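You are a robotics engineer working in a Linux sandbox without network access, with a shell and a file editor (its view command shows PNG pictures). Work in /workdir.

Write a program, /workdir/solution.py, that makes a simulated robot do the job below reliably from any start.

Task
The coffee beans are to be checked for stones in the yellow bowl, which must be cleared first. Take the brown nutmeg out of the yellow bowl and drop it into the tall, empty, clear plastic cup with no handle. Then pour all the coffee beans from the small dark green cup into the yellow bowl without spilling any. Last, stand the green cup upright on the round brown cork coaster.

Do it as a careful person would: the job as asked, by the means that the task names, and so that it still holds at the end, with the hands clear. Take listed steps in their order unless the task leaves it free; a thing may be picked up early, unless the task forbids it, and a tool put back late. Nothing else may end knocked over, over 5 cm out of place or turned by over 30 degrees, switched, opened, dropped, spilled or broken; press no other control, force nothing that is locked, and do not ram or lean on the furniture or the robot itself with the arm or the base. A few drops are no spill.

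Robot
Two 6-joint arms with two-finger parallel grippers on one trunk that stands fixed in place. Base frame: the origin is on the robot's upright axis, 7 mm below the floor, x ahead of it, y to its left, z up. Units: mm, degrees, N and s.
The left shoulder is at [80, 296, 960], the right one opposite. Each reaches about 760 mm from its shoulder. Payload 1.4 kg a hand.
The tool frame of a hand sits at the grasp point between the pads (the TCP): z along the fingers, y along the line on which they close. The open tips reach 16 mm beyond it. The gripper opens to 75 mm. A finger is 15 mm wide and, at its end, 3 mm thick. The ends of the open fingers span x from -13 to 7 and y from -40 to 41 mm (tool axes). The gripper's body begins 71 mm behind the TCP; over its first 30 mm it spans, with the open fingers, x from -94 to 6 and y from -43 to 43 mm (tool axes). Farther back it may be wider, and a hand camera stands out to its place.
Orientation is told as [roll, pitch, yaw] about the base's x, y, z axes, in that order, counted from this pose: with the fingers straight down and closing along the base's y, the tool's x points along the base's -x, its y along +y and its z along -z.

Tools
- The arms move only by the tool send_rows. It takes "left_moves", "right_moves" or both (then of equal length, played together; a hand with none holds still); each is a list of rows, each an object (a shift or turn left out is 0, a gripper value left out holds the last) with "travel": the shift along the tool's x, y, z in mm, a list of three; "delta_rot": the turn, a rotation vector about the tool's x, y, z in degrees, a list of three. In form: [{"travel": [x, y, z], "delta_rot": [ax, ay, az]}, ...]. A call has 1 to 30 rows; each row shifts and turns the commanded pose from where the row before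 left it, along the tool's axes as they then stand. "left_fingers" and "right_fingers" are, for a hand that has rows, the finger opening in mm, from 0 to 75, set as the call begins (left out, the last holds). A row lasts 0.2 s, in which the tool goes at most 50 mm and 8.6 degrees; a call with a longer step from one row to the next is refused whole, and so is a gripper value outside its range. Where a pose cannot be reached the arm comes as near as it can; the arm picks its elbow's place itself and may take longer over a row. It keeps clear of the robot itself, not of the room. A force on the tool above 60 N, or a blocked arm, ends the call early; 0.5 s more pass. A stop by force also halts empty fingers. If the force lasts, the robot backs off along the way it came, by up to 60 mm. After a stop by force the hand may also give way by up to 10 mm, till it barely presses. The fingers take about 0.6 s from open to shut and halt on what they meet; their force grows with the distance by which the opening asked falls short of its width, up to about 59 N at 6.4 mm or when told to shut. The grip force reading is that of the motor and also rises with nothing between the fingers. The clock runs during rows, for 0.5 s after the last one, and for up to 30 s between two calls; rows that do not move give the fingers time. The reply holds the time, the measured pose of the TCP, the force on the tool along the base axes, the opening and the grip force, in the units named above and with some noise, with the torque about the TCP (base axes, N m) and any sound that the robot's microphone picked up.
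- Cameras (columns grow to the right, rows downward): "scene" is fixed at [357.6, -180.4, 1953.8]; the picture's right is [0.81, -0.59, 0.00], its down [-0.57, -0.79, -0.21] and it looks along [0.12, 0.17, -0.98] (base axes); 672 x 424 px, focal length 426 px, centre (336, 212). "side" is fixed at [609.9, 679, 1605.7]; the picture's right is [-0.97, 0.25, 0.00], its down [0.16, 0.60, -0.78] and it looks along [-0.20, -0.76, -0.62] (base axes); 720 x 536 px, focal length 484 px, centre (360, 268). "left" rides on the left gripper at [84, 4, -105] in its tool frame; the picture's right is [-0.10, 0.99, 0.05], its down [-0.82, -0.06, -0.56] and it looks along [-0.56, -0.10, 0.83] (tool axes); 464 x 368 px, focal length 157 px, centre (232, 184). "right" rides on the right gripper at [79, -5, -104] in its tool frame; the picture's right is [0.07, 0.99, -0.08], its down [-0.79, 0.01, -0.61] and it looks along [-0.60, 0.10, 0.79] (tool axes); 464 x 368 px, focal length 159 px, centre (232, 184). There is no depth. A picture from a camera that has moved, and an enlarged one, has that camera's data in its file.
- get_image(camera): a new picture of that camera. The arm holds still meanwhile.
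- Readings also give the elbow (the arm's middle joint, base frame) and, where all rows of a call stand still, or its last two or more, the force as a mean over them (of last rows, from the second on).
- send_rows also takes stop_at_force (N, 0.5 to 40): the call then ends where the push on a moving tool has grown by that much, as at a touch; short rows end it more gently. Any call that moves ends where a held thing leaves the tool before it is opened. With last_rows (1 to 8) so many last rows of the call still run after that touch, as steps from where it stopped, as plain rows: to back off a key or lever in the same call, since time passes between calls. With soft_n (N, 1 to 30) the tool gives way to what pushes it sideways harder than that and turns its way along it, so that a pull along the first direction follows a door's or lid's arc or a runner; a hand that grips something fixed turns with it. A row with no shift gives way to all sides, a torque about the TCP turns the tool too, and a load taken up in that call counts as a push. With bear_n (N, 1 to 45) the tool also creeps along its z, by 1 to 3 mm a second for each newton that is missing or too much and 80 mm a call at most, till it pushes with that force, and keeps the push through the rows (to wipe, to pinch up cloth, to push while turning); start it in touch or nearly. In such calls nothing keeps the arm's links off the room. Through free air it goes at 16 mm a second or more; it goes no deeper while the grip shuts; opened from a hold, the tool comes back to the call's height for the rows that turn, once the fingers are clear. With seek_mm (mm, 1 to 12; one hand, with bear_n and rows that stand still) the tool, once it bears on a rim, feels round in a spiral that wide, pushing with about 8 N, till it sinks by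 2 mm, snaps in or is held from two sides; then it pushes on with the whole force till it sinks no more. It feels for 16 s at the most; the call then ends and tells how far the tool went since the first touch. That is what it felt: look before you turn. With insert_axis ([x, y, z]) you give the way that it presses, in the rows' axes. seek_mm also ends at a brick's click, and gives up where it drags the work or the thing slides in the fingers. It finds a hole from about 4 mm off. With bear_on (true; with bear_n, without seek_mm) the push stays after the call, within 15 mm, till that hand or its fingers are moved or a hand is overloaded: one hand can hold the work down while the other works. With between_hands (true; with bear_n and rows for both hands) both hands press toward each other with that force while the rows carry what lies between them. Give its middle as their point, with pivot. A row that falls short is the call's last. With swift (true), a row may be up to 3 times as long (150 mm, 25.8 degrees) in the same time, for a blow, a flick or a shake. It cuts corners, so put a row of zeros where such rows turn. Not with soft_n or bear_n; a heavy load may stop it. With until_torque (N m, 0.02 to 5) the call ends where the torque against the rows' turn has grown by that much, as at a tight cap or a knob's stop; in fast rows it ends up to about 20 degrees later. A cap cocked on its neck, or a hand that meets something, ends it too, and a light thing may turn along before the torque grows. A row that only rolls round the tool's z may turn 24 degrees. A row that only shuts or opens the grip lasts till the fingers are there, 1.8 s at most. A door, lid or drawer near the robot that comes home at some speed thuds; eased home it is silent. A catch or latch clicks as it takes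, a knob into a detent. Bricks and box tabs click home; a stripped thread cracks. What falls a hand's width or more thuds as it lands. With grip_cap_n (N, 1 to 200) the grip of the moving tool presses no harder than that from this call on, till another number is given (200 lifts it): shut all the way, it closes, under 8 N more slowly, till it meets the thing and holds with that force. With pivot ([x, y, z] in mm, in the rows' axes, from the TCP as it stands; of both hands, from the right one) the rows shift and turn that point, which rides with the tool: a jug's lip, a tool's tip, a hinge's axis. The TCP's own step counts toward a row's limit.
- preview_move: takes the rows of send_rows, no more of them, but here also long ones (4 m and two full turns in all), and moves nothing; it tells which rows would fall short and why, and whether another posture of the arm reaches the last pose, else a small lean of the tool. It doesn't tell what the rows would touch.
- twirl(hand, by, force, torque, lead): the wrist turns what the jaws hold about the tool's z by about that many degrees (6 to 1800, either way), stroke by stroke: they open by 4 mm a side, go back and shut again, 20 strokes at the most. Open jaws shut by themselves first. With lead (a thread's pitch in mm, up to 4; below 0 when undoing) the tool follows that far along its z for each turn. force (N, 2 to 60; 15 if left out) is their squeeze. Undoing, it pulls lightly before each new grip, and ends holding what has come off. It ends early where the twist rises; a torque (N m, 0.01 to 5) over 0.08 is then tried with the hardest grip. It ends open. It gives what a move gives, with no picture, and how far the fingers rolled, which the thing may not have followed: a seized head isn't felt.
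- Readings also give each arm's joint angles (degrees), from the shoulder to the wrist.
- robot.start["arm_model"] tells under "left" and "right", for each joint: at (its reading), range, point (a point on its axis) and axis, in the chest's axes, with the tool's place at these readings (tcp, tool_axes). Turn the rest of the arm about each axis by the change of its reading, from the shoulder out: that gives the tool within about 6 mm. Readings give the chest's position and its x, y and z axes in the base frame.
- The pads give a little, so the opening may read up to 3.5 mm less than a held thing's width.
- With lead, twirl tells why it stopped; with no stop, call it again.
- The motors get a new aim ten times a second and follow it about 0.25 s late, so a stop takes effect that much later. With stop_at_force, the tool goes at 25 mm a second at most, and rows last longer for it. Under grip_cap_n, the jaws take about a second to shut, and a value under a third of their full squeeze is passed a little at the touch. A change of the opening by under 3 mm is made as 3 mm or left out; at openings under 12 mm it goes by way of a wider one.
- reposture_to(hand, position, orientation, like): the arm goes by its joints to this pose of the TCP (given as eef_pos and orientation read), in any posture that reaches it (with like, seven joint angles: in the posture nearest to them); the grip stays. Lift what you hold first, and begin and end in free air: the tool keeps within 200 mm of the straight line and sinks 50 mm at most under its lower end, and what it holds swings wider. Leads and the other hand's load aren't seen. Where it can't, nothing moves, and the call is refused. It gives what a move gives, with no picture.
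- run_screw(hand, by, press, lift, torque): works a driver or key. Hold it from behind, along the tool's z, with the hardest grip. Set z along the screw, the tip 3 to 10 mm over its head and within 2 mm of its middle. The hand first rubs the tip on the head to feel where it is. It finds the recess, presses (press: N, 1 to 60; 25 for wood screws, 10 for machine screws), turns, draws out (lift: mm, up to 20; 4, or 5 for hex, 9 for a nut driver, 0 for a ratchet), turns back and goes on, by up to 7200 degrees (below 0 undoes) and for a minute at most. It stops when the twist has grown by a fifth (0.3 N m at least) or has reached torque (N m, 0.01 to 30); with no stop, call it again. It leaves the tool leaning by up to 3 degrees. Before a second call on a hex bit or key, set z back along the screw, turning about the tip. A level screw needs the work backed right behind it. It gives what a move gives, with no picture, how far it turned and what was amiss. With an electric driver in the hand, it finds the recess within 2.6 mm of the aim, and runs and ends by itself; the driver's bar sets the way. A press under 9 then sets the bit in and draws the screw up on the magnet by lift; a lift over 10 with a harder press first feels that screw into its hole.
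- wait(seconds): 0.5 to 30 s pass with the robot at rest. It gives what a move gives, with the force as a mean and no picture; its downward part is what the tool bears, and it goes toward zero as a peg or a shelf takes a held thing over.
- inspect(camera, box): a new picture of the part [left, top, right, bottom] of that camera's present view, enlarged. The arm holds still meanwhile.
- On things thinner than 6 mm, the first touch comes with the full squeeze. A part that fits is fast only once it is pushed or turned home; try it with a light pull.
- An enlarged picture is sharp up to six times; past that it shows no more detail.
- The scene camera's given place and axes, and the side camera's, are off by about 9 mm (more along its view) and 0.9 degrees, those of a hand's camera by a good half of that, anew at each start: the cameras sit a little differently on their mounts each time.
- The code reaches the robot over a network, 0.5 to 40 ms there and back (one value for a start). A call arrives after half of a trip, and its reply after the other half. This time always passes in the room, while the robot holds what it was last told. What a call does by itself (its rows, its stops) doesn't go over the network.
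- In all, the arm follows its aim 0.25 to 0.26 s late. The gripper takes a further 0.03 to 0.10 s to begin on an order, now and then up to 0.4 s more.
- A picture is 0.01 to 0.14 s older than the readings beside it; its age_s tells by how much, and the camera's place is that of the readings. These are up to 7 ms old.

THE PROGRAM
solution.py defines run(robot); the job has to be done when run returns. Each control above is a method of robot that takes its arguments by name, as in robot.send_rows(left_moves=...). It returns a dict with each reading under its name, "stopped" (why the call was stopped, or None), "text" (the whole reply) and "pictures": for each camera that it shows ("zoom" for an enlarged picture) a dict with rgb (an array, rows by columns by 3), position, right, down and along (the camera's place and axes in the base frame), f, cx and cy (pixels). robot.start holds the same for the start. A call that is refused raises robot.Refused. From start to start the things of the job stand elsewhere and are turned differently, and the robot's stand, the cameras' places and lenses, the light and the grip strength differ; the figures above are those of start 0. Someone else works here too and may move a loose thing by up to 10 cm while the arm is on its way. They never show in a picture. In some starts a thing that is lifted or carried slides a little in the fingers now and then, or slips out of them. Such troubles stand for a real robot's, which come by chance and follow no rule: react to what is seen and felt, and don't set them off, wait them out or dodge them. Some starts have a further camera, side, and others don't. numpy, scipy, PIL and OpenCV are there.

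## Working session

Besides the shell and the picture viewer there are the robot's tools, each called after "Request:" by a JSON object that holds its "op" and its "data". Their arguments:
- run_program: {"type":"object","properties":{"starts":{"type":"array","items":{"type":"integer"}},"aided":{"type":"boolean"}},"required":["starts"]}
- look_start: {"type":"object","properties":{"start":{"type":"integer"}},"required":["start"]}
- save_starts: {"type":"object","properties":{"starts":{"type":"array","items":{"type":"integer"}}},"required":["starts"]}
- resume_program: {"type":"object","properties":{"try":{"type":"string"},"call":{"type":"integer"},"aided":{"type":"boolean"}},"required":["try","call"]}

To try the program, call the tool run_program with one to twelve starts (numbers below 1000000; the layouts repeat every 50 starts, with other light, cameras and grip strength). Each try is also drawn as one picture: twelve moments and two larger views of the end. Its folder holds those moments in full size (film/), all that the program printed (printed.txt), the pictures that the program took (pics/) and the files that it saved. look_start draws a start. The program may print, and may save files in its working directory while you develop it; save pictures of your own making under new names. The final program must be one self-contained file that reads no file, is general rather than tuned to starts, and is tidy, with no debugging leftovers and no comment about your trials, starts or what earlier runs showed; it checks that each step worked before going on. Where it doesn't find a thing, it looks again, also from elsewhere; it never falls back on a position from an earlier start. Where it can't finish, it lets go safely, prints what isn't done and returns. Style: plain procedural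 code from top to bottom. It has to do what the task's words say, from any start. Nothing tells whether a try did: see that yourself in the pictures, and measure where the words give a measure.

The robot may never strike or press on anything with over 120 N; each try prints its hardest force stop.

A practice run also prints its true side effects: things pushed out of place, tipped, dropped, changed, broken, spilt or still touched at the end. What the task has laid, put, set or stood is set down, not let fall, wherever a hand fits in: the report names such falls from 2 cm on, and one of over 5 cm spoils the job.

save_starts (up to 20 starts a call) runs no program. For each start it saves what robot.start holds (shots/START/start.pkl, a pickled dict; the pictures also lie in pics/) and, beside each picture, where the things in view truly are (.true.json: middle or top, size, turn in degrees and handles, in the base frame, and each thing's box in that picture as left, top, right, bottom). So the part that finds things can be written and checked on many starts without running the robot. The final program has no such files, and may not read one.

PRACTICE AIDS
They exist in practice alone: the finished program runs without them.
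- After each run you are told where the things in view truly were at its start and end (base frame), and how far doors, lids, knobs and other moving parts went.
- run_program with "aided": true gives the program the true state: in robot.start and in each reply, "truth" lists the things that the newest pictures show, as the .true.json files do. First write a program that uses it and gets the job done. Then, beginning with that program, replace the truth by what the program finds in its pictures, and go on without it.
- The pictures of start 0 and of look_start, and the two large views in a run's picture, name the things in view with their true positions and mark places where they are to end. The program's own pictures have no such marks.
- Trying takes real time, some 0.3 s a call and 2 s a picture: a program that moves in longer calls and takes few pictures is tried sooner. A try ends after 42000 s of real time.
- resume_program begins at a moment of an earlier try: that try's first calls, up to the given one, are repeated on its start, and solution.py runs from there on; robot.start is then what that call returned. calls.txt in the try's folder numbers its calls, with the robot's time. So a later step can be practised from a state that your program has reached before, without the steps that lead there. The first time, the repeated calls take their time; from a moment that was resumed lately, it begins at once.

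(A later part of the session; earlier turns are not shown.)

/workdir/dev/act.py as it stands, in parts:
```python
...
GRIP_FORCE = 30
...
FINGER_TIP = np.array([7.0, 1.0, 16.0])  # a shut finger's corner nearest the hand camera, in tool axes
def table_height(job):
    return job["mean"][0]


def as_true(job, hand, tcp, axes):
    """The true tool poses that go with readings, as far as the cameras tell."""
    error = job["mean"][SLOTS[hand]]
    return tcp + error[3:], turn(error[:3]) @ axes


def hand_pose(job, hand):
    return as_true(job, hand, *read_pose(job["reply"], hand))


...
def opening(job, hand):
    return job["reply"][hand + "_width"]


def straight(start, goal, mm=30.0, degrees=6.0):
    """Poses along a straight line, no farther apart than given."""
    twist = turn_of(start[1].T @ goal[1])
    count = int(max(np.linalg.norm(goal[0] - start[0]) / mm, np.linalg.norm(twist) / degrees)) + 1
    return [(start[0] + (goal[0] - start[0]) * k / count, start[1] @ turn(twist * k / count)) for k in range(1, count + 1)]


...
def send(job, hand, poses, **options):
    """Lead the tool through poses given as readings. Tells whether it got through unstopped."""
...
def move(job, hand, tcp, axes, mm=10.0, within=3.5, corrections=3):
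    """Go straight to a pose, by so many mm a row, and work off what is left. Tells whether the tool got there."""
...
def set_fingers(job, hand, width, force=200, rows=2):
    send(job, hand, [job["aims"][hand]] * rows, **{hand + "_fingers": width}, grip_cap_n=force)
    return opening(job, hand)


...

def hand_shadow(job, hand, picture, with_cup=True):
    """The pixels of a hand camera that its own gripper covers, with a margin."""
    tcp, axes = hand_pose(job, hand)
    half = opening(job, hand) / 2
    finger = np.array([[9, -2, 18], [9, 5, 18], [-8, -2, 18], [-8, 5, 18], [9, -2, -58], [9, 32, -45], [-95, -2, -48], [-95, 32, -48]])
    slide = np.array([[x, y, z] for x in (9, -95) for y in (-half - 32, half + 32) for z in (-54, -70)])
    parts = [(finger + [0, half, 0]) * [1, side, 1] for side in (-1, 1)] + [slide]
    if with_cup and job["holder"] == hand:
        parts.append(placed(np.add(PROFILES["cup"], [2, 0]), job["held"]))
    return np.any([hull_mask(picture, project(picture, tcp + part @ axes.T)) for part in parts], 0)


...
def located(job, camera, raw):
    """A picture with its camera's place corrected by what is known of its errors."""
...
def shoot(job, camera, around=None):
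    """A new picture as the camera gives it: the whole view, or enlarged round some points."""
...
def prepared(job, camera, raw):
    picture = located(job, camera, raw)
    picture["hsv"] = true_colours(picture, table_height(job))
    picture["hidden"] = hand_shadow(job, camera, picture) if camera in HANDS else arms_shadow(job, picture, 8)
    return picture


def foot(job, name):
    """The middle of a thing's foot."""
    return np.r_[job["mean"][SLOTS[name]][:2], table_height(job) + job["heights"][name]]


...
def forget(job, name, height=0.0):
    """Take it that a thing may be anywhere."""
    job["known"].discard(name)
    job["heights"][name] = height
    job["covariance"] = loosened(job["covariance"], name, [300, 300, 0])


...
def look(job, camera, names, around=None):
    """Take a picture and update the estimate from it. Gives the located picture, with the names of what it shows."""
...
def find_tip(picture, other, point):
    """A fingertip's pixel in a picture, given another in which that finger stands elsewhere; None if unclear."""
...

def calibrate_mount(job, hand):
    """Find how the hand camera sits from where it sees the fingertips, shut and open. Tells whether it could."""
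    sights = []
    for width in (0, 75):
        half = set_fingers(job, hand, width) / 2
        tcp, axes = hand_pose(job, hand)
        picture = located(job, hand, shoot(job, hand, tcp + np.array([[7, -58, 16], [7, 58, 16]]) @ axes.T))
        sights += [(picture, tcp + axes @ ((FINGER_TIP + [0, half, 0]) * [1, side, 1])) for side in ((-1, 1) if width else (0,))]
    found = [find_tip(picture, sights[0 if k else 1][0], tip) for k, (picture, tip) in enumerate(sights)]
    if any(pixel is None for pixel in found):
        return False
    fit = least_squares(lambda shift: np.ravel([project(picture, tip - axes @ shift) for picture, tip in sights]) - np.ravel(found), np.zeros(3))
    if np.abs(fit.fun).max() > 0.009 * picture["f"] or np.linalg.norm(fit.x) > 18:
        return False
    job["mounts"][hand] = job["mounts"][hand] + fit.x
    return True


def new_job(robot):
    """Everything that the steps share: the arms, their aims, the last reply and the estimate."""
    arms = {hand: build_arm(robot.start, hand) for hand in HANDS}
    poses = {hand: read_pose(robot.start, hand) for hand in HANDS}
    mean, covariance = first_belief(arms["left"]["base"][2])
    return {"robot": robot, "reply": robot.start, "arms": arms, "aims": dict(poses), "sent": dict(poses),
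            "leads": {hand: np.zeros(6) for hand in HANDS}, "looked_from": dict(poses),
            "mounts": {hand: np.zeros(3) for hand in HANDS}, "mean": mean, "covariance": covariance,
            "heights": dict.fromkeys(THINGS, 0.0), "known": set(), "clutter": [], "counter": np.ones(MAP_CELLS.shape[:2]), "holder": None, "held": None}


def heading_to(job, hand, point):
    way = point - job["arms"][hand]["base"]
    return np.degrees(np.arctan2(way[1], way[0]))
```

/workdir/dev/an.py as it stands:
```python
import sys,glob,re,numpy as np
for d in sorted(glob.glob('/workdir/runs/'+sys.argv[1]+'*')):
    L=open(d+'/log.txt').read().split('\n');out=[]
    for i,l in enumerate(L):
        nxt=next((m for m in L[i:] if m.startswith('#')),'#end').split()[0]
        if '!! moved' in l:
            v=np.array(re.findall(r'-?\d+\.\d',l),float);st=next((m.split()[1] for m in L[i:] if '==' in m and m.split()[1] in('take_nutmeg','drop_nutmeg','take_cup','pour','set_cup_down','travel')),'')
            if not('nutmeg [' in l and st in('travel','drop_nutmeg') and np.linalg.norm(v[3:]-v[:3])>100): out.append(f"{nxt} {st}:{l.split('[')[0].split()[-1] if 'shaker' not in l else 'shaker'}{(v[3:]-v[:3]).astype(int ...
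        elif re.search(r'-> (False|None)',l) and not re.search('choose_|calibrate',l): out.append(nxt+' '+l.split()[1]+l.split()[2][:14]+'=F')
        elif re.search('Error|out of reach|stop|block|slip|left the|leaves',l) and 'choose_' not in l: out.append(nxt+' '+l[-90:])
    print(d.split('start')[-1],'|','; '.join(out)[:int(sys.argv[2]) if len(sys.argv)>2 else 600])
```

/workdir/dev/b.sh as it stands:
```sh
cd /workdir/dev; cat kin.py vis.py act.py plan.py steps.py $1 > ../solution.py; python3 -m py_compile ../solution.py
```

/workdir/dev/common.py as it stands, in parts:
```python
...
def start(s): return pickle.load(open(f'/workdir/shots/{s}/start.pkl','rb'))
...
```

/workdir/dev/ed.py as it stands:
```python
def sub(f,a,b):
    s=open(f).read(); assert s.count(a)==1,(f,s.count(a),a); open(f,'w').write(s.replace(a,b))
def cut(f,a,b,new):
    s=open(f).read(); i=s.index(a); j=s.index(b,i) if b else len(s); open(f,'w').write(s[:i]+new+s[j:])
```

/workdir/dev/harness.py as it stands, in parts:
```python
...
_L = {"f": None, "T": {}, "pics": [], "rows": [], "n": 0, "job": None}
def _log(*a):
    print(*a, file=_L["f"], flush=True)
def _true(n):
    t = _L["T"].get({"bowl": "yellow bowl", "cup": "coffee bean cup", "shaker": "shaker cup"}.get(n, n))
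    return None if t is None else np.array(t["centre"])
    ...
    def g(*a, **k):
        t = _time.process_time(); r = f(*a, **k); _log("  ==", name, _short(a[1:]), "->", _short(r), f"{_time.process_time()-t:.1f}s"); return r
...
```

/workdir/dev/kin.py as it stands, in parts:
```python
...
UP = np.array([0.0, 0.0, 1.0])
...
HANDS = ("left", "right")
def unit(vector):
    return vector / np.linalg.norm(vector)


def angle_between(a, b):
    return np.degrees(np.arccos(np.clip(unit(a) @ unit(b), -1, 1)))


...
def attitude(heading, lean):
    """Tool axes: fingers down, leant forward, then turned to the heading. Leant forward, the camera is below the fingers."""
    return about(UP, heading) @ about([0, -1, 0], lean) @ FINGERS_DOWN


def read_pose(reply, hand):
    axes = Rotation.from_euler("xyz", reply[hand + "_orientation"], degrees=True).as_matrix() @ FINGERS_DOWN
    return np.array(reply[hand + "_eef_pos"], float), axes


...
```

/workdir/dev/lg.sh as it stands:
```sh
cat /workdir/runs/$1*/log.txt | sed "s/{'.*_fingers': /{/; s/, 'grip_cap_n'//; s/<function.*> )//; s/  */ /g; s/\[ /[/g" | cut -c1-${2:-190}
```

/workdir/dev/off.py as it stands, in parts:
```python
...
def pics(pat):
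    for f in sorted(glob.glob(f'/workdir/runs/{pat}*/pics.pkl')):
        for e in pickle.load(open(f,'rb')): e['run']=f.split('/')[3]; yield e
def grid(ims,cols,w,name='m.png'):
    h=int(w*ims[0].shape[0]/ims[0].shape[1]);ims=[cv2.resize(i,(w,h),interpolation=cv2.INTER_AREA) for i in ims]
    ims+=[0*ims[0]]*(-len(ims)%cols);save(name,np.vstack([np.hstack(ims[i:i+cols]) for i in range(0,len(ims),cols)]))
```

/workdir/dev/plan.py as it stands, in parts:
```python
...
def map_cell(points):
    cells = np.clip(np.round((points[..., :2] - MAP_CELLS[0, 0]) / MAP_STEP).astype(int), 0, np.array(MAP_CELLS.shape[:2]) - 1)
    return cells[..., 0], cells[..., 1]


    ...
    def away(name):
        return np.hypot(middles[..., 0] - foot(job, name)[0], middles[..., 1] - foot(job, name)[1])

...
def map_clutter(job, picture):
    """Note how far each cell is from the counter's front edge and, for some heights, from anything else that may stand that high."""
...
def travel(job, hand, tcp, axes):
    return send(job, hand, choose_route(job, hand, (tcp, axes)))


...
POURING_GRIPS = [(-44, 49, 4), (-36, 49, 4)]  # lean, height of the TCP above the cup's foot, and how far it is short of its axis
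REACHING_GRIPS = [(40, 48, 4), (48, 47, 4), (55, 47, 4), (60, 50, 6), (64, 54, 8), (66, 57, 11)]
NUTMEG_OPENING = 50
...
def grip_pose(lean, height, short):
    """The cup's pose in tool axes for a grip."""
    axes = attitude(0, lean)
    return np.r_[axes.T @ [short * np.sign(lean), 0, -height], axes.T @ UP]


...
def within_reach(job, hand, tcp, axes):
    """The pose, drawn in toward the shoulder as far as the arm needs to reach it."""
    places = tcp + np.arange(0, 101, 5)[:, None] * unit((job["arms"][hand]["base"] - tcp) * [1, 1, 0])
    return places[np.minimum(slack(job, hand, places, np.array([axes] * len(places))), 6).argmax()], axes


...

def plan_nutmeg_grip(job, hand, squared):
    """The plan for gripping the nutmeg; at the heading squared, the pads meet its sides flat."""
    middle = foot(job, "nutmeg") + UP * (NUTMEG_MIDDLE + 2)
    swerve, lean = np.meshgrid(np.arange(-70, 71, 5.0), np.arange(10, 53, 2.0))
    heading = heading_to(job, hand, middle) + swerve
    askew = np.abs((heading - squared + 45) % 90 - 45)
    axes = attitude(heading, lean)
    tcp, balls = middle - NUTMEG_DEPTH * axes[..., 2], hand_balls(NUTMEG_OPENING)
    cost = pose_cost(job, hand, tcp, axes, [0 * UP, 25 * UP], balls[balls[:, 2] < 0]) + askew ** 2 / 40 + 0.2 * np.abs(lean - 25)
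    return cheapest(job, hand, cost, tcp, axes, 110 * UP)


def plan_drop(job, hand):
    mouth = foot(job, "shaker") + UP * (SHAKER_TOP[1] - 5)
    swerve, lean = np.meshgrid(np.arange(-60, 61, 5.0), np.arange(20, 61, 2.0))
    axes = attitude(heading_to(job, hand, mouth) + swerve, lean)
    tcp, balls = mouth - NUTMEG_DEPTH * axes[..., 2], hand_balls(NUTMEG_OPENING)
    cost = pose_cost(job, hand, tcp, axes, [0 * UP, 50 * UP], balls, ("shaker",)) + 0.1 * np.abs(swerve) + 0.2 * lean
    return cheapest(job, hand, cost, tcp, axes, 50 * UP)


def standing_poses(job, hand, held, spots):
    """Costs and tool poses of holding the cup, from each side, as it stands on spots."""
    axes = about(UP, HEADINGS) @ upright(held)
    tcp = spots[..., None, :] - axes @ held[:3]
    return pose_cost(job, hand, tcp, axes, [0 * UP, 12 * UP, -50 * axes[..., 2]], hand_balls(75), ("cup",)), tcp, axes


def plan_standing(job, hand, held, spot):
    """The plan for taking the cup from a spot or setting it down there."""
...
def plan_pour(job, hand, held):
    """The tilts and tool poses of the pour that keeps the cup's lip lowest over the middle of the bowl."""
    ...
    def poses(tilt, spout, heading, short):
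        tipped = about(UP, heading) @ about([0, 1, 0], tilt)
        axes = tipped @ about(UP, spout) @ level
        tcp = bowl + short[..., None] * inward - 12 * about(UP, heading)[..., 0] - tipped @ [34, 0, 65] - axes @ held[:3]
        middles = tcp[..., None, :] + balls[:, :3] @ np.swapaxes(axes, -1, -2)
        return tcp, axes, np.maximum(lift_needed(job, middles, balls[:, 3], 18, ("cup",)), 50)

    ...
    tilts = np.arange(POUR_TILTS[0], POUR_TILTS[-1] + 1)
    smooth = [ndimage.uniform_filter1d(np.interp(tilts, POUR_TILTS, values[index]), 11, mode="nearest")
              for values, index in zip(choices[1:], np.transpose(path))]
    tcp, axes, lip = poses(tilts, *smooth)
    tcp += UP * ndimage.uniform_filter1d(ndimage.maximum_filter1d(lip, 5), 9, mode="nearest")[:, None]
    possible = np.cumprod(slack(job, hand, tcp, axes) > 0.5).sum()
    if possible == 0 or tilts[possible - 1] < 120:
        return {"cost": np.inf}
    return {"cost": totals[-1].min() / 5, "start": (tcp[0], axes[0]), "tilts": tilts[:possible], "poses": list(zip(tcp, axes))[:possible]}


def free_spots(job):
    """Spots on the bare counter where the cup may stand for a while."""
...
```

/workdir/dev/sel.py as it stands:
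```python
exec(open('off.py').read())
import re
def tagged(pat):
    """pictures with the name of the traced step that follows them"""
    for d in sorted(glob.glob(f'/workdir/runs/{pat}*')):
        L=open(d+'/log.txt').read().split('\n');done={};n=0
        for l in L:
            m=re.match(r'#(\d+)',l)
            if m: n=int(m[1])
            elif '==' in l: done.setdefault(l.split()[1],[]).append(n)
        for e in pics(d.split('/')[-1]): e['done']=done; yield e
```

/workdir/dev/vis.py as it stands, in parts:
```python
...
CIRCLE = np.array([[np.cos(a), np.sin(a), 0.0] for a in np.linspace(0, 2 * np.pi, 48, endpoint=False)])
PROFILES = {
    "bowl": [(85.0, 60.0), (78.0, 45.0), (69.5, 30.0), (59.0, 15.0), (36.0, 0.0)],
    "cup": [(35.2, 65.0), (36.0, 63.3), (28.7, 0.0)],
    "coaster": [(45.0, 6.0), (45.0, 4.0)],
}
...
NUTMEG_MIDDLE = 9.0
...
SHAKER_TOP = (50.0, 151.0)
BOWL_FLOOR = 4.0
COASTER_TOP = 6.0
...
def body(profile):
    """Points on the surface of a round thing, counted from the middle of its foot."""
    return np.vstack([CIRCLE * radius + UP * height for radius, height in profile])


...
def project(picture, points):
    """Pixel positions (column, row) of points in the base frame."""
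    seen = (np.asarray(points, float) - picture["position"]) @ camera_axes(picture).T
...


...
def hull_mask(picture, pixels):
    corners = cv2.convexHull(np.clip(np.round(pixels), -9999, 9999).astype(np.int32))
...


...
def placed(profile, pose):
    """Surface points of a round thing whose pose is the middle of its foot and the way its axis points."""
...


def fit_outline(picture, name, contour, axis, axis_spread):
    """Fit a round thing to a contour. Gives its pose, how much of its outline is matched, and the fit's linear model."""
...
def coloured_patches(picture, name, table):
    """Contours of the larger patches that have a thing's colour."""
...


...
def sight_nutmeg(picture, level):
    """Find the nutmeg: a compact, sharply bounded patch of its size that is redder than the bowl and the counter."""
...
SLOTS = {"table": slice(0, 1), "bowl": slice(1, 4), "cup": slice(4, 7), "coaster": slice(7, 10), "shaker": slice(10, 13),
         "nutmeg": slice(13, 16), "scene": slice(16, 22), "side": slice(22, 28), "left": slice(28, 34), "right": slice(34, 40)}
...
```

View /workdir/dev/m.png

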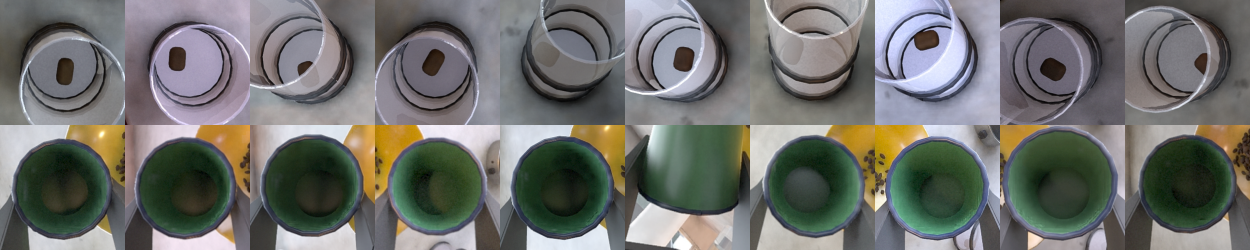

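```bash
cd /workdir/dev && cp steps.py steps_old.py && python3 - <<'E'
from ed import *
cut('act.py','def calibrate_mount','def new_job','''def sight_tips(job, hand):
    """The fingertips that the hand camera can make out, shut and open: for each the picture, its place, the tool axes and its pixel."""
    sights = []
    for width in (0, 75):
        half = set_fingers(job, hand, width) / 2
        tcp, axes = hand_pose(job, hand)
        picture = located(job, hand, shoot(job, hand, tcp + np.array([[7, -58, 16], [7, 58, 16]]) @ axes.T))
        for side in (-1, 1) if width else (0,):
            sights.append((picture, tcp + axes @ ((FINGER_TIP + [0, half, 0]) * [1, side, 1]), axes))
    pixels = [find_tip(picture, sights[0 if k else 1][0], tip) for k, (picture, tip, _) in enumerate(sights)]
    return {k: (*sights[k], pixel) for k, pixel in enumerate(pixels) if pixel is not None}


def fit_mount(tips):
    """The shift of a hand camera, in tool axes, that explains where it sees the fingertips; None if none does."""
    def misfit(shift):
        return np.ravel([(project(picture, tip - axes @ shift) - pixel) / picture["f"] for picture, tip, axes, pixel in tips])

    fit = least_squares(misfit, np.zeros(3))
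    return fit.x if np.abs(fit.fun).max() < 0.009 and np.linalg.norm(fit.x) < 18 else None


''')
sub('act.py','def hand_shadow(job, hand, picture, with_cup=True):','def hand_shadow(job, hand, picture, with_cup):')
sub('act.py','''    if with_cup and job["holder"] == hand:''','''    if with_cup:''')
sub('act.py','hand_shadow(job, camera, picture) if','hand_shadow(job, camera, picture, job["holder"] == camera) if')
sub('plan.py','''    return {"cost": totals[-1].min() / 5, "start": (tcp[0], axes[0]), "tilts": tilts[:possible], "poses": list(zip(tcp, axes))[:possible]}''',
'''    start = within_reach(job, hand, tcp[0] + 25 * UP, axes[0])
    return {"cost": totals[-1].min() / 5, "start": start, "poses": list(zip(tcp, axes))[:possible]}''')
sub('plan.py','(SHAKER_TOP[1] - 5)','(SHAKER_TOP[1] + 2)')
E
cat > steps.py <<'E'


# ---------------------------------------------------------------- finding things

def apart(job, name, other):
    return np.linalg.norm((foot(job, name) - foot(job, other))[:2])


def surroundings(job, name, radius):
    return foot(job, name) + body([(radius, 0.0), (radius, 60.0)])


def landmarks(job, name):
    """A thing and the other round things that stand on the counter."""
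    return [name] + [other for other in PROFILES if other != name and other in job["known"]]


def home_pose(job, hand, heading=0, lean=27):
    """The reading at which a hand is drawn back, out of the fixed cameras' way, and its own camera overlooks the counter."""
    return job["arms"][hand]["base"] + [210, 0, 140], attitude(heading, lean)


def go_home(job, hand, heading=0, lean=27):
    home = home_pose(job, hand, heading, lean)
    if len(straight(job["aims"][hand], home)) > 1:
        travel(job, hand, *as_true(job, hand, *home))


def clear_hands(job, heading=0):
    for hand in HANDS:
        if hand != job["holder"] and not holds_nutmeg(job, hand):
            go_home(job, hand, heading)


def find(job, name):
    """Look for a thing: closely where it was, then all over the counter, with one camera after another."""
    parts = [np.array([580, y, table_height(job)]) + CIRCLE * 240 for y in (0, -300, 300)]
    for camera in ("scene", "side", "right", "left"):
        views = [surroundings(job, name, 170)] * (name in job["known"]) + [None] * (name != "nutmeg") + parts
        for around in [None] if camera in HANDS else views * (camera in job["robot"].start["pictures"]):
            sighting = look(job, camera, landmarks(job, name), around)["shows"].get(name)
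            if sighting:
                return sighting
    return None


def search(job, name):
    """Find a thing, if need be with the empty hands out of the fixed cameras' way and turned to look from elsewhere."""
    sighting = find(job, name)
    for heading in (35, -35, 0):
        if sighting is None:
            clear_hands(job, heading)
            sighting = find(job, name)
    return sighting


def raise_hand(job, hand):
    """Bring a hand home by way of the free air straight above it."""
    tcp, axes = job["aims"][hand]
    shoulder = job["arms"][hand]["base"][2]
    risen = (np.r_[tcp[:2], max(tcp[2], shoulder)], axes)
    leant = (np.r_[tcp[:2], shoulder + 90], attitude(heading_to(job, hand, tcp), 20))
    send(job, hand, straight((tcp, axes), risen) + straight(risen, leant) + straight(leant, home_pose(job, hand)))


def calibrate_mount(job, hand):
    """Learn how the hand camera sits, turning the hand till each fingertip has stood out from its background."""
    tips = {}
    for heading, lean in ((0, 27), (10, 35), (-10, 22), (20, 22), (-20, 35), (0, 45), (30, 30)):
        go_home(job, hand, heading, lean)
        tips.update(sight_tips(job, hand))
        shift = fit_mount(tips.values()) if len(tips) == 3 else None
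        if shift is not None:
            job["mounts"][hand] = shift
            break


def survey(job):
    """Raise the hands over the counter, find the things, and learn how the hand cameras sit."""
    for hand in HANDS:
        raise_hand(job, hand)
    look(job, "scene", list(PROFILES))
    for name in ("bowl", "cup", "coaster", "shaker"):
        if name not in job["known"] and not search(job, name):
            return False
    for hand in HANDS:
        calibrate_mount(job, hand)
        look(job, hand, list(PROFILES))
    map_clutter(job, look(job, "scene", landmarks(job, "shaker")))
    return True


def approach(job, hand, name, planner):
    """Go to a plan's start, look at the thing from there and plan anew, till the plan stands. Gives the plan or None."""
    plan = planner()
    for _ in range(4):
        if plan["cost"] == np.inf or not travel(job, hand, *plan["start"]):
            break
        seen = list(look(job, "scene", landmarks(job, name), surroundings(job, name, 170))["shows"])
        seen += look(job, hand, landmarks(job, name))["shows"]
        if name not in seen and not find(job, name):
            break
        if job["holder"] == hand and not measure_held_cup(job):
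            break
        plan = planner()
        if plan["cost"] < np.inf and len(straight(hand_pose(job, hand), plan["start"], 40, 16)) == 1:
            return plan
    return None


def shift_seen(job, hand, name):
    """Look at a thing once more, and tell how far it lies from where it was thought to be, as the hand reads it."""
    before = foot(job, name) - job["mean"][SLOTS[hand]][3:]
    look(job, "scene", landmarks(job, name), surroundings(job, name, 170))
    look(job, hand, landmarks(job, name))
    return np.linalg.norm(foot(job, name) - job["mean"][SLOTS[hand]][3:] - before)


def rise(job, hand, height):
    tcp, axes = hand_pose(job, hand)
    return move(job, hand, *within_reach(job, hand, tcp + height * UP, axes), within=12)


# ---------------------------------------------------------------- the nutmeg

def holds_nutmeg(job, hand):
    return 9 < opening(job, hand) < 38 and job["reply"][hand + "_grasp_force"] > 3


def find_nutmeg(job, finder):
    """The nutmeg's sighting in the bowl, else wherever the finder sees it, else None."""
    forget(job, "nutmeg", BOWL_FLOOR)
    find(job, "bowl")
    sighting = look(job, "scene", ["nutmeg", "bowl"], surroundings(job, "bowl", 110))["shows"].get("nutmeg") or finder(job, "nutmeg")
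    if apart(job, "nutmeg", "bowl") > 60:
        job["heights"]["nutmeg"] = 0.0
    return sighting


def take_nutmeg(job, hand, squared):
    """Grip the nutmeg and lift it. Tells whether it is held."""
    set_fingers(job, hand, NUTMEG_OPENING)
    plan = approach(job, hand, "nutmeg", lambda: plan_nutmeg_grip(job, hand, foot(job, "nutmeg"), squared))
    if plan is None:
        return False
    beside, axes = plan["goal"][0] - foot(job, "nutmeg"), plan["goal"][1]
    if (move(job, hand, *within_reach(job, hand, plan["goal"][0] + 45 * UP, axes), 20, within=12)
            and shift_seen(job, hand, "nutmeg") < 20
            and move(job, hand, foot(job, "nutmeg") + beside + 22 * UP, axes, within=6)
            and move(job, hand, foot(job, "nutmeg") + beside, axes, 6, corrections=0)):
        set_fingers(job, hand, 0, GRIP_FORCE, rows=5)
    rise(job, hand, 25)
    move(job, hand, *plan["start"], 20, corrections=0)
    return holds_nutmeg(job, hand)


def release_nutmeg(job, hand, plan):
    """Lower the held nutmeg to a plan's goal and let it go there."""
    if plan is None or not holds_nutmeg(job, hand):
        return False
    ready = move(job, hand, *plan["start"], within=10) and move(job, hand, *plan["goal"], within=10) and holds_nutmeg(job, hand)
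    if ready:
        set_fingers(job, hand, 42, rows=4)
    move(job, hand, *plan["start"], 15, corrections=0)
    return ready


def drop_nutmeg(job, hand):
    """Let the held nutmeg go at the mouth of the tall clear cup."""
    for _ in range(3):
        if not holds_nutmeg(job, hand) or not search(job, "shaker"):
            break
        if release_nutmeg(job, hand, approach(job, hand, "shaker", lambda: plan_drop(job, hand))):
            return True
    return False


def put_nutmeg_back(job, hand):
    """Lay the held nutmeg on the floor of the bowl."""
    plan = approach(job, hand, "bowl", lambda: plan_nutmeg_grip(job, hand, foot(job, "bowl") + (BOWL_FLOOR + 3) * UP, 0))
    return release_nutmeg(job, hand, plan)


def clear_bowl(job):
    """Take the nutmeg out of the bowl and drop it into the tall clear cup."""
    dropped = False
    for _ in range(7):
        # The cup's frosted wall can hide the nutmeg: let go at its mouth and seen nowhere else, it is inside.
        sighting = find_nutmeg(job, find if dropped else search)
        if sighting is None:
            return dropped
        if find(job, "shaker") and apart(job, "nutmeg", "shaker") < 45:
            return True
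        hand = min(HANDS, key=lambda hand: plan_nutmeg_grip(job, hand, foot(job, "nutmeg"), sighting["turn"])["cost"] + plan_drop(job, hand)["cost"])
        dropped = take_nutmeg(job, hand, sighting["turn"]) and drop_nutmeg(job, hand)
        if holds_nutmeg(job, hand) and not put_nutmeg_back(job, hand):
            break
        go_home(job, hand)
    return False


# ---------------------------------------------------------------- taking the green cup and setting it down

def held_cup_picture(job):
    """An enlarged picture of the held cup, and the pose in which the cup is expected."""
    hand, held = job["holder"], job["held"]
    tcp, axes = hand_pose(job, hand)
    expected = np.r_[tcp + axes @ held[:3], axes @ held[3:]]
    picture = prepared(job, hand, shoot(job, hand, placed([(55, -15), (55, 80)], expected)))
    return dict(picture, hidden=hand_shadow(job, hand, picture, False)), expected


def holds_cup(job):
    """Tells whether the cup is in the fingers. If it has left them, they open and rise clear of it."""
    hand = job["holder"]
    if hand and not 50 < opening(job, hand) < 73.5:
        job["holder"] = job["held"] = None
        set_fingers(job, hand, 75)
        rise(job, hand, 60)
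        find(job, "cup")
    return job["holder"] is not None


def measure_held_cup(job):
    """See how the cup sits in the fingers, as it may slide there. Tells whether it is still held."""
    if not holds_cup(job):
        return False
    picture, expected = held_cup_picture(job)
    return True


def take_cup(job, hand, held):
    """Grip the standing cup and lift it. Tells whether it is held."""
    set_fingers(job, hand, 75)
    plan = approach(job, hand, "cup", lambda: plan_standing(job, hand, held, foot(job, "cup")))
    if plan is None:
        return False
    tcp, axes = plan["goal"]
    for back, leeway in ((48, 25), (0, 12)):
        there = move(job, hand, tcp - back * axes[:, 2], axes, within=8, corrections=0)
        look(job, hand, ["cup"], surroundings(job, "cup", 62))["shows"] or look(job, hand, ["cup"])
        tcp = foot(job, "cup") - axes @ held[:3]
        if not there or np.linalg.norm(tcp - back * axes[:, 2] - hand_pose(job, hand)[0]) > leeway + 8:
            back_off(job, hand, 50 - back)
            return False
        move(job, hand, tcp - back * axes[:, 2], axes)
    set_fingers(job, hand, 0, GRIP_FORCE, rows=5)
    tcp, axes = hand_pose(job, hand)
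    job["holder"], job["held"] = hand, np.r_[axes.T @ (foot(job, "cup") - tcp), axes.T @ UP] * [1, 0, 1, 1, 0, 1]
    forget(job, "cup")
    if holds_cup(job):
        rise(job, hand, 28)
    return measure_held_cup(job)


def back_off(job, hand, length):
    """Draw the open fingers back along themselves, then upward."""
    tcp, axes = hand_pose(job, hand)
    move(job, hand, tcp - length * axes[:, 2] + 4 * UP, axes, 8, corrections=0)
    move(job, hand, *within_reach(job, hand, tcp - (length + 10) * axes[:, 2] + 40 * UP, axes), 15, corrections=0)


def lower_and_let_go(job, level):
    """Lower the held cup onto a level till it sinks no more, and let go. Tells whether it came to rest there."""
    hand = job["holder"]
    tcp, axes = as_true(job, hand, *job["aims"][hand])
    above = hand_pose(job, hand)[0][2] + (axes @ job["held"][:3])[2] - table_height(job) - level
    move(job, hand, tcp - above * UP, axes, 4, corrections=0)
    for depth in above + np.arange(4, 29, 4):
        before = hand_pose(job, hand)[0][2]
        move(job, hand, tcp - depth * UP, axes, 2.5, corrections=0)
        if not holds_cup(job):
            break
        if before - hand_pose(job, hand)[0][2] < 1.2 and hand_pose(job, hand)[0][2] > tcp[2] - depth + 3:
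            set_fingers(job, hand, 75, rows=3)
            job["holder"], job["held"], job["heights"]["cup"] = None, None, level
            job["aims"][hand] = read_pose(job["reply"], hand)
            back_off(job, hand, 50)
            look(job, hand, landmarks(job, "cup"))
            return True
    rise(job, hand, 40)
    return False


def set_cup_down(job, spot=None):
    """Stand the held cup on a spot of the counter, or else on the coaster, and let go."""
    hand = job["holder"]

    def planner():
        return plan_standing(job, hand, job["held"], foot(job, "coaster") + COASTER_TOP * UP if spot is None else spot)

    plan = approach(job, hand, "coaster" if spot is None else "bowl", planner)
    if plan is None or not move(job, hand, plan["goal"][0] + 18 * UP, plan["goal"][1], 15, within=6):
        return False
    return lower_and_let_go(job, COASTER_TOP if spot is None else 0.0)


def all_grips():
    return [(0, hand, grip_pose(*grip)) for hand in HANDS for grip in POURING_GRIPS + REACHING_GRIPS]


def choose_grip(job, options):
    """The cheapest of some (cost, hand, grip) with which the cup can be taken where it stands; None if there is none."""
    priced = [(cost + plan_standing(job, hand, held, foot(job, "cup"))["cost"], hand, held) for cost, hand, held in options]
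    return min((option for option in priced if option[0] < np.inf), key=lambda option: option[0], default=None)


def choose_stopover(job, hand, held, options):
    """Cost and place of the best spot to stand the cup on, so that it can be taken anew with one of some (cost, hand, grip)."""
    spots = free_spots(job)
    origin = hand_pose(job, hand)[0] if job["holder"] else foot(job, "cup")
    cost = standing_poses(job, hand, held, spots)[0].min(1) + 0.04 * np.linalg.norm(spots - origin, axis=1)
    cost += np.min([price + standing_poses(job, taker, grip, spots)[0].min(1) for price, taker, grip in options], 0)
    return cost.min(), spots[cost.argmin()]


def park_cup(job, options):
    """Stand the held cup on the bare counter, where it can be taken anew with one of some (cost, hand, grip)."""
    return set_cup_down(job, choose_stopover(job, job["holder"], job["held"], options)[1])


def get_cup(job, options):
    """Take the cup with one of some (cost, hand, grip); where none will do, bring it nearer instead."""
    choice = choose_grip(job, options)
    if choice is None or choice[0] > min(option[0] for option in options) + 60:
        carrier = choose_grip(job, all_grips())
        cost = choose_stopover(job, *carrier[1:], options)[0] if carrier else np.inf
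        if cost < np.inf and (choice is None or carrier[0] + cost + 20 < choice[0]):
            if take_cup(job, *carrier[1:]):
                park_cup(job, options)
            return False
    return choice is not None and take_cup(job, *choice[1:])


# ---------------------------------------------------------------- the beans and the coaster

def pour(job):
    """Tip the held cup slowly over the bowl and back again. Tells whether it went all the way."""
    hand = job["holder"]
    plan = approach(job, hand, "bowl", lambda: plan_pour(job, hand, job["held"]))
    if plan is None or not move(job, hand, *plan["poses"][0], within=8):
        return False
    bowl, early, late = foot(job, "bowl"), plan["poses"][:22], plan["poses"][21:]
    poured = follow(job, hand, early[::3]) and shift_seen(job, hand, "bowl") < 20
    if poured:
        late = [(tcp + foot(job, "bowl") - bowl, axes) for tcp, axes in late]
        poured = follow(job, hand, late[:12:2] + late[12:] + late[-1:] * 6) and follow(job, hand, late[::-4])
    if holds_cup(job):
        travel(job, hand, *plan["start"])
    return poured


def beans_left(job):
    picture, expected = held_cup_picture(job)
    return False


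def pour_beans(job):
    """Pour all the beans from the green cup into the bowl."""
    for _ in range(8):
        clear_hands(job)
        if not search(job, "bowl") or not (holds_cup(job) or search(job, "cup")):
            break
        held = grip_pose(*POURING_GRIPS[0])
        options = [(plan_pour(job, hand, held)["cost"] + 15 * (hand == "right"), hand, held) for hand in HANDS]
        if job["holder"] and plan_pour(job, job["holder"], job["held"])["cost"] == np.inf:
            park_cup(job, options)
        elif (job["holder"] or get_cup(job, options)) and pour(job) and holds_cup(job) and not beans_left(job):
            return True
    return False


def stand_cup(job):
    """Stand the green cup upright on the middle of the coaster."""
    for _ in range(8):
        if not holds_cup(job):
            clear_hands(job)
            if not search(job, "cup"):
                break
            if apart(job, "cup", "coaster") < 14:
                return True
        if not search(job, "coaster"):
            break
        spot = foot(job, "coaster") + COASTER_TOP * UP
        options = [(plan_standing(job, hand, held, spot)["cost"], hand, held) for _, hand, held in all_grips()]
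        if job["holder"] or get_cup(job, options):
            if plan_standing(job, job["holder"], job["held"], spot)["cost"] < min(option[0] for option in options) + 60:
                set_cup_down(job)
            else:
                park_cup(job, options)
    return False


def let_go(job):
    """Set down whatever is still held, and take the hands away."""
    for _ in range(3):
        if holds_cup(job):
            park_cup(job, all_grips())
        for hand in HANDS:
            if holds_nutmeg(job, hand):
                put_nutmeg_back(job, hand)
    clear_hands(job)


def run(robot):
    job = new_job(robot)
    steps = [(survey, "finding the bowl, the two cups and the coaster"),
             (clear_bowl, "moving the nutmeg from the bowl into the tall clear cup"),
             (pour_beans, "pouring the beans into the bowl"),
             (stand_cup, "standing the green cup on the coaster")]
    try:
        while steps and steps[0][0](job):
            steps.pop(0)
    except robot.Refused as refusal:
        print("A call was refused:", refusal)
        for hand in HANDS:
            job["aims"][hand] = job["sent"][hand] = read_pose(job["reply"], hand)
    if steps:
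        print("Not done:", "; ".join(what for _, what in steps))
    let_go(job)
E
python3 - <<'E'
from ed import *
sub('plan.py','''def plan_nutmeg_grip(job, hand, squared):
    """The plan for gripping the nutmeg; at the heading squared, the pads meet its sides flat."""
    middle = foot(job, "nutmeg") + UP * (NUTMEG_MIDDLE + 2)''','''def plan_nutmeg_grip(job, hand, spot, squared):
    """The plan for gripping the nutmeg on a spot; at the heading squared, the pads meet its sides flat."""
    middle = spot + UP * (NUTMEG_MIDDLE + 4)''')
open('part.py','w').write('''
_follow = follow
def follow(job, hand, poses):
    if job["holder"] and len(poses) > 50:
        back = as_true(job, hand, *job["aims"][hand]); first = _L["early"]
        for end in (31, 39, 47, 55):
            _follow(job, hand, poses[:end - 10:4] + poses[end - 10:end] + poses[end - 1:end] * 4 + poses[:end][::-4] + first[::-1])
            held_cup_picture(job); _log("  == partial", end + 71, "n", _L["n"]); _follow(job, hand, first)
    _L["early"] = poses
    return _follow(job, hand, poses)
''')
E
sh b.sh "harness.py part.py"; cat > t7b.py <<'E'
exec(open('off.py').read())
from multiprocessing import Pool
cv2.setNumThreads(0)
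def one(e):
    job=e['job']
    if job['holder'] or e['pic']['f']<500 and e['cam']=='scene' or np.linalg.norm(np.subtract(e['truth']['coffee bean cup']['centre'],e['truth']['coaster']['centre']))<60 or any(9<opening(job,h)<40 for h in HANDS): return
    p=prepared(job,e['cam'],e['pic']);f=sight_nutmeg(p,table_height(job)+4)
    if f and job['counter'][map_cell(f['pose'])]>0: return e['run'][-3:],e['n'],e['cam'],round(float(f['match']),2),int(np.linalg.norm(f['pose'][:2]-e['truth']['nutmeg']['centre'][:2])),f['pose'][:2].astype(int).tolist()
R=[r for r in Pool(2).map(one,list(pics(sys.argv[1])),8) if r]
print(len(R),np.percentile([r[3] for r in R if r[4]<45],[0,5,25,50])*100,[r for r in R if r[4]>=45])
E
OMP_NUM_THREADS=1 python3 t7b.py 01
```

```text
150 [64. 69. 81. 86.] [('104', 8, 'left', 0.64, 334, [572, 59]), ('104', 11, 'right', 0.8, 275, [656, -28]), ('104', 19, 'right', 0.6, 240, [293, -313]), ('104', 48, 'right', 0.6, 428, [566, -133]), ('104', 55, 'right', 0.79, 514, [615, -58]), ('108', 26, 'right', 0.94, 276, [644, 212]), ('108', 29, 'scene', 0.6, 176, [615, 106]), ('108', 50, 'right', 0.78, 150, [667, -118]), ('131', 6, 'left', 0.76, 401, [388, 227]), ('131', 8, 'left', 0.72, 401, [388, 228]), ('131', 42, 'scene', 0.72, 160, [560, -231]), ('131', 81, 'left', 0.71, 293, [457, -107]), ('131', 134, 'left', 0.63, 487, [422, 83]), ('149', 16, 'left', 0.72, 475, [351, 254]), ('149', 18, 'left', 0.71, 476, [351, 255]), ('149', 19, 'left', 0.61, 380, [349, 131]), ('149', 24, 'right', 0.73, 409, [728, 253]), ('149', 140, 'left', 0.69, 477, [458, 72]), ('108', 16, 'left', 0.78, 395, [353, 179]), ('108', 18, 'left', 0.78, 394, [353, 179]), ('108', 19, 'left', 0.62, 406, [342, 185]), ('203', 9, 'left', 0.78, 405, [314, 205]), ('203', 24, 'right', 0.91, 312, [349, -314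]), ('203', 81, 'left', 0.71, 572, [558, 297]), ('211', 6, 'left', 0.8, 657, [878, 521]), ('222', 9, 'left', 0.79, 403, [308, 267]), ('222', 44, 'left', 0.65, 459, [653, 197]), ('222', 69, 'left', 0.61, 490, [518, 242]), ('222', 84, 'left', 0.66, 547, [504, 298]), ('233', 24, 'right', 0.77, 231, [309, -173]), ('233', 53, 'left', 0.81, 651, [574, 235]), ('236', 9, 'left', 0.65, 464, [341, 207]), ('236', 43, 'right', 0.62, 451, [679, -27]), ('245', 14, 'right', 0.63, 368, [281, 72]), ('245', 43, 'left', 0.6, 443, [669, 58]), ('245', 66, 'left', 0.8, 563, [618, 200]), ('245', 118, 'scene', 0.92, 948, [609, 591]), ('247', 6, 'left', 0.62, 411, [641, 230]), ('247', 9, 'left', 0.62, 457, [299, 182]), ('247', 14, 'right', 0.83, 279, [305, -216]), ('249', 14, 'left', 0.72, 433, [345, 197]), ('249', 26, 'right', 0.61, 285, [374, -289]), ('249', 28, 'right', 0.61, 285, [374, -290]), ('249', 31, 'right', 0.61, 250, [366, -161]), ('249', 33, 'right', 0.63, 251, [365, -159]), ('249', 40, 'right', 0.69, 297, [320, -125]), ('249', 62, 'scene', 0.77, 120, [623, -228])]
```

Request:
{"op": "run_program", "data": {"starts": [305], "aided": true}}

```text
start 305: the program ran to its end; ended at 181 s after 113 calls; force stops 0; side effects: none; picture: runs/018_start305/film.png
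truly, at the start (base frame, mm): nutmeg middle [547.0, -90.0, 896.0], turned -86.0 degrees; shaker cup middle [491.0, -249.0, 958.0], turned 102.0 degrees; coffee bean cup middle [503.0, 139.0, 916.0], turned 179.0 degrees; yellow bowl middle [547.0, -90.0, 914.0], turned -86.0 degrees; coaster middle [589.0, 362.0, 886.0], turned 112.0 degrees; microwave door middle [297.0, -606.0, 1109.0], turned to 0.0 degrees (shut 0.0, open 100.0); microwave time dial middle [46.0, -597.0, 1113.0], turned to -0.0 degrees (shut 0.0, open 330.0); coffee tin middle [509.0, 479.0, 928.0], turned -69.0 degrees; microwave turntable middle [301.0, -801.0, 1021.0], turned to 0.0 degrees (shut 0.0, open 90.0); toaster oven door middle [288.0, -657.0, 1372.0], turned to -0.0 degrees (shut 0.0, open 88.0); plate middle [462.0, 434.0, 670.0], turned -45.0 degrees; tall glass middle [426.0, 228.0, 651.0], turned -17.0 degrees; plate middle [462.0, 433.0, 659.0], turned -120.0 degrees; plate middle [462.0, 434.0, 653.0], turned -22.0 degrees; plate middle [462.0, 434.0, 647.0], turned 131.0 degrees; tall glass middle [438.0, 142.0, 651.0], turned 34.0 degrees
truly, at the end (base frame, mm): nutmeg middle [501.0, -242.0, 896.0], turned -161.0 degrees; shaker cup middle [491.0, -249.0, 958.0], turned 102.0 degrees; coffee bean cup middle [595.0, 362.0, 922.0], turned -40.0 degrees; yellow bowl middle [547.0, -88.0, 914.0], turned -86.0 degrees; coaster middle [589.0, 362.0, 886.0], turned 112.0 degrees; microwave door middle [297.0, -606.0, 1109.0], turned to 0.0 degrees (shut 0.0, open 100.0); coffee tin middle [509.0, 479.0, 928.0], turned -69.0 degrees; microwave time dial middle [46.0, -597.0, 1113.0], turned to -0.0 degrees (shut 0.0, open 330.0); toaster oven door middle [288.0, -657.0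, 1372.0], turned to -0.0 degrees (shut 0.0, open 88.0)
truly, parts that move: microwave door turns from 0 (shut) to 100 (open) degrees: 0 at the start, 0 to 0 on the way, 0 at the end; microwave time dial turns from 0 (shut) to 330 (open) degrees: -0 at the start, -0 to -0 on the way, -0 at the end; microwave turntable turns from 0 (shut) to 90 (open) degrees: 0 at the start, 0 to 0 on the way, 0 at the end; toaster oven door turns from 0 (shut) to 88 (open) degrees: -0 at the start, -0 to -0 on the way, -0 at the end; milk frother switch slides from 0 (shut) to 16 (open) mm: 0 at the start, 0 to 0 on the way, 0 at the end; coffee maker switch slides from 0 (shut) to 16 (open) mm: 0 at the start, 0 to 0 on the way, 0 at the end
```

```bash
cd /workdir/dev && python3 an.py 018; sh lg.sh 018 175 | grep -E "^#[0-9]+ [lr] " | awk '{print $1,$2,$4,$7,$9,$10,$11}' | tr '\n' ';' | cut -c1-1900; cat > t12.py <<'E'
exec(open('sel.py').read())
def crop(p,pts):
    px=project(p,pts);c=(px.min(0)+px.max(0))/2;s=int(np.ptp(px,axis=0).max()*1.1)
    return cv2.resize(cv2.getRectSubPix(p['rgb'],(s,s),tuple(c)),(180,180),interpolation=cv2.INTER_AREA)
B=[]
for e in tagged('018'):
    job=e['job'];h=job['holder']
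    if h and e['n'] in e['done']['partial']+[n+1 for n in e['done']['partial']+e['done']['pour']]:
        p=located(job,h,e['pic']);tcp,axes=hand_pose(job,h);B.append((255*(crop(p,tcp+placed([(40,65)],job['held'])@axes.T)/255)**.6).astype(np.uint8))
for r,n,xy in(('010_start131',42,(560,-231)),('017_start249',62,(623,-228))):
    for e in pics(r):
        if e['n']==n: B.append(crop(located(e['job'],'scene',e['pic']),np.r_[xy,885]+CIRCLE*60))
grid(B,7,180)
E
python3 t12.py
```

```text
305 | 
#1 l n8 1100] [0 -1 0];#2 r n17 1100] [0 0 0];#5 l n2 1101] [-1 -2 2];#7 l n2 1102] [-2 -2 2];#9 l n5 1100] [0 0 0];#10 l n2 1100] [0 0 0];#12 l n2 1100] [0 0 0];#15 r n2 1099] [0 1 0];#17 r n2 1099] [0 0 0];#24 r n2 1099] [0 0 0];#25 r n22 1004] [0 0 0];#28 r n4 946] [-2 0 1];#31 r n3 927] [0 1 7];#32 r n1 925] [0 0 9];#33 r n3 899] [0 1 0];#34 r n5 899] [0 0 0];#35 r n3 922] [-2 0 -2];#36 r n5 1007] [-1 0 -1];#38 r n15 1082] [-1 0 -2];#41 r n1 1083] [1 -1 0];#42 r n6 1032] [0 -1 -1];#43 r n4 1032] [-1 -1 -1];#44 r n4 1083] [-1 -1 0];#45 r n13 1100] [0 0 0];#51 l n5 1100] [0 0 0];#54 l n2 1100] [0 0 0];#55 l n24 1002] [0 0 1];#58 l n5 960] [-1 0 -1];#60 l n1 965] [-1 0 1];#61 l n5 932] [1 0 3];#63 l n1 931] [-1 0 1];#64 l n5 931] [1 0 1];#65 l n3 959] [-1 1 0];#67 l n16 1027] [2 1 2];#71 l n3 1005] [0 2 -4];#72 l n8 1007] [-1 1 -3];#75 l n30 1008] [-11 -1 -1];#76 l n9 1010] [-1 0 1];#78 l n8 1006] [1 0 -4];#79 l n30 999] [-19 -3 -10];#80 l n13 1012] [0 0 3];#82 l n8 1007] [2 1 -3];#83 l n30 985] [-30 -3 -24];#84 l n17 1013] [0 -1 4];#86 l n8 1009] [1 0 -1];#87 l n30 992] [-42 -6 -17];#88 l n21 1013] [0 -2 4];#90 l n8 1013] [1 -1 3];#91 l n30 986] [31 -5 -20];#92 l n30 1004] [6 -2 -2];#93 l n10 1013] [0 -1 6];#94 l n18 1017] [2 -2 7];#95 l n21 1038] [1 -1 4];#98 l n30 960] [-122 -98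 -23];#99 l n30 983] [-4 -5 0];#100 l n2 984] [0 -2 1];#104 l n7 961] [-2 -2 2];#105 l n5 942] [-1 -2 2];#106 l n2 938] [0 -2 3];#107 l n2 937] [2 -1 5];#108 l n3 935] [1 -1 3];#109 l n7 974] [0 0 -1];#110 l n3 1018] [0 1 1];#112 l n27 1100] [1 -2 0];
```

View /workdir/dev/m.png

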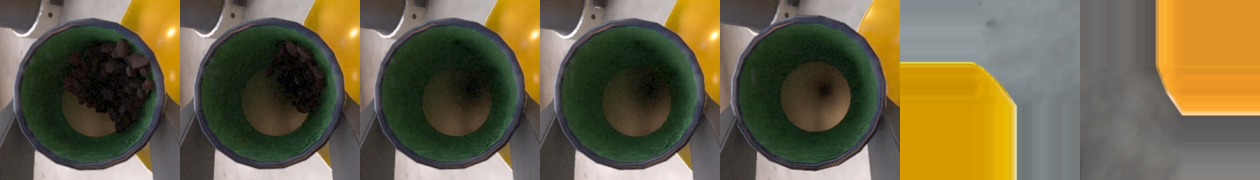

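```bash
cd /workdir/dev && cat > t13.py <<'E'
exec(open('sel.py').read())
out={};fits=[]
for e in tagged(sys.argv[1]):
    job=e['job'];h=job['holder']
    if not h or e['cam']!=h or e['n']-1 not in e['done']['measure_held_cup']+e['done'].get('partial',[]) or 'pour' not in e['done']: continue
    job['robot']=None;shoot=lambda *a:e['pic'];p,ex=held_cup_picture(job);tcp,axes=hand_pose(job,h)
    tilt=angle_between(ex[3:],UP);after=e['n']>e['done']['pour'][0]
    if job['held'][3]>0:
        mm=p['f']/np.linalg.norm(ex[:3]-p['position']);r,g,b=np.moveaxis(cv2.GaussianBlur(p['rgb'].astype(np.float32),(0,0),mm),-1,0)
        ins=hull_mask(p,project(p,placed([(27,65)],ex)));gr=(g-r)/(g+r+4);ref=np.percentile(gr[ins],80)
        out.setdefault(('up' if tilt<20 else 'tilt','empty' if after else 'full'),[]).append(int((ins&(gr<0)&(r<1.0*np.percentile(g[ins],70))).sum()/mm**2))
    best=None
    for c in coloured_patches(p,'cup',ex[2]):
        f=fit_outline(p,'cup',c,unit(ex[3:]),.1)
        if f and(best is None or f['match']>best['match']): best=f
    if best: fits.append(np.r_[job['held'][3]>0,best['match']*10,best['fill']*10,axes.T@(best['pose'][:3]+49*unit(best['pose'][3:])-ex[:3]-49*ex[3:]),57*axes.T@np.cross(ex[3:],unit(best['pose'][3:]))])
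for k,v in out.items(): print(k,sorted(v))
F=np.array(fits)
for k in(1,0): print(np.percentile(F[F[:,0]==k,1:],[0,10,50,90,100],axis=0),(F[:,0]==k).sum())
E
python3 t13.py 01
```

```text
('up', 'full') [2367, 2411, 2453, 2503, 2504, 2608, 2618, 2629, 2641, 2675, 2702, 2719, 2742, 2800, 2849, 2854]
('tilt', 'full') [418, 428, 1497, 2122, 2376, 2427, 2483, 2519, 2523, 2571, 2613, 2622, 2632, 2635, 2656, 2659, 2690, 2734, 2758, 2810]
('tilt', 'empty') [0, 0, 0, 0, 0, 0, 0, 0, 0, 0, 0, 91, 119, 129, 266]
('up', 'empty') [0, 0, 0, 0, 0, 0, 0, 0, 0, 0, 0, 0, 0, 0, 0, 4]
[[    3.1     7.1 -1925.6 -1805.2   -28.3   -14.7   -21.2   -14.4]
 [    6.9     9.7    -1.6    -0.9   -16.7   -11.     -4.4   -10.6]
 [   10.2    10.      0.6     0.3    -0.7    -1.6     1.3    -1.6]
 [   12.     10.1    14.8     2.5     3.5     2.2     6.      2.1]
 [   15.2    10.5    30.1    16.6  1325.6    14.5    11.8    13.5]] 67
[[ 6.8  9.6 -6.6 -1.7 -3.8 -0.7 -4.9 -1.6]
 [ 9.   9.8 -2.4 -1.  -3.1 -0.4 -2.4 -0.8]
 [12.8  9.9 -0.8 -0.2 -1.4  0.  -0.7 -0. ]
 [17.2 10.2  0.4  0.7  1.7  0.5  1.2  0.6]
 [19.  10.3  1.3  1.2  4.1  1.1  2.7  1.1]] 44
```

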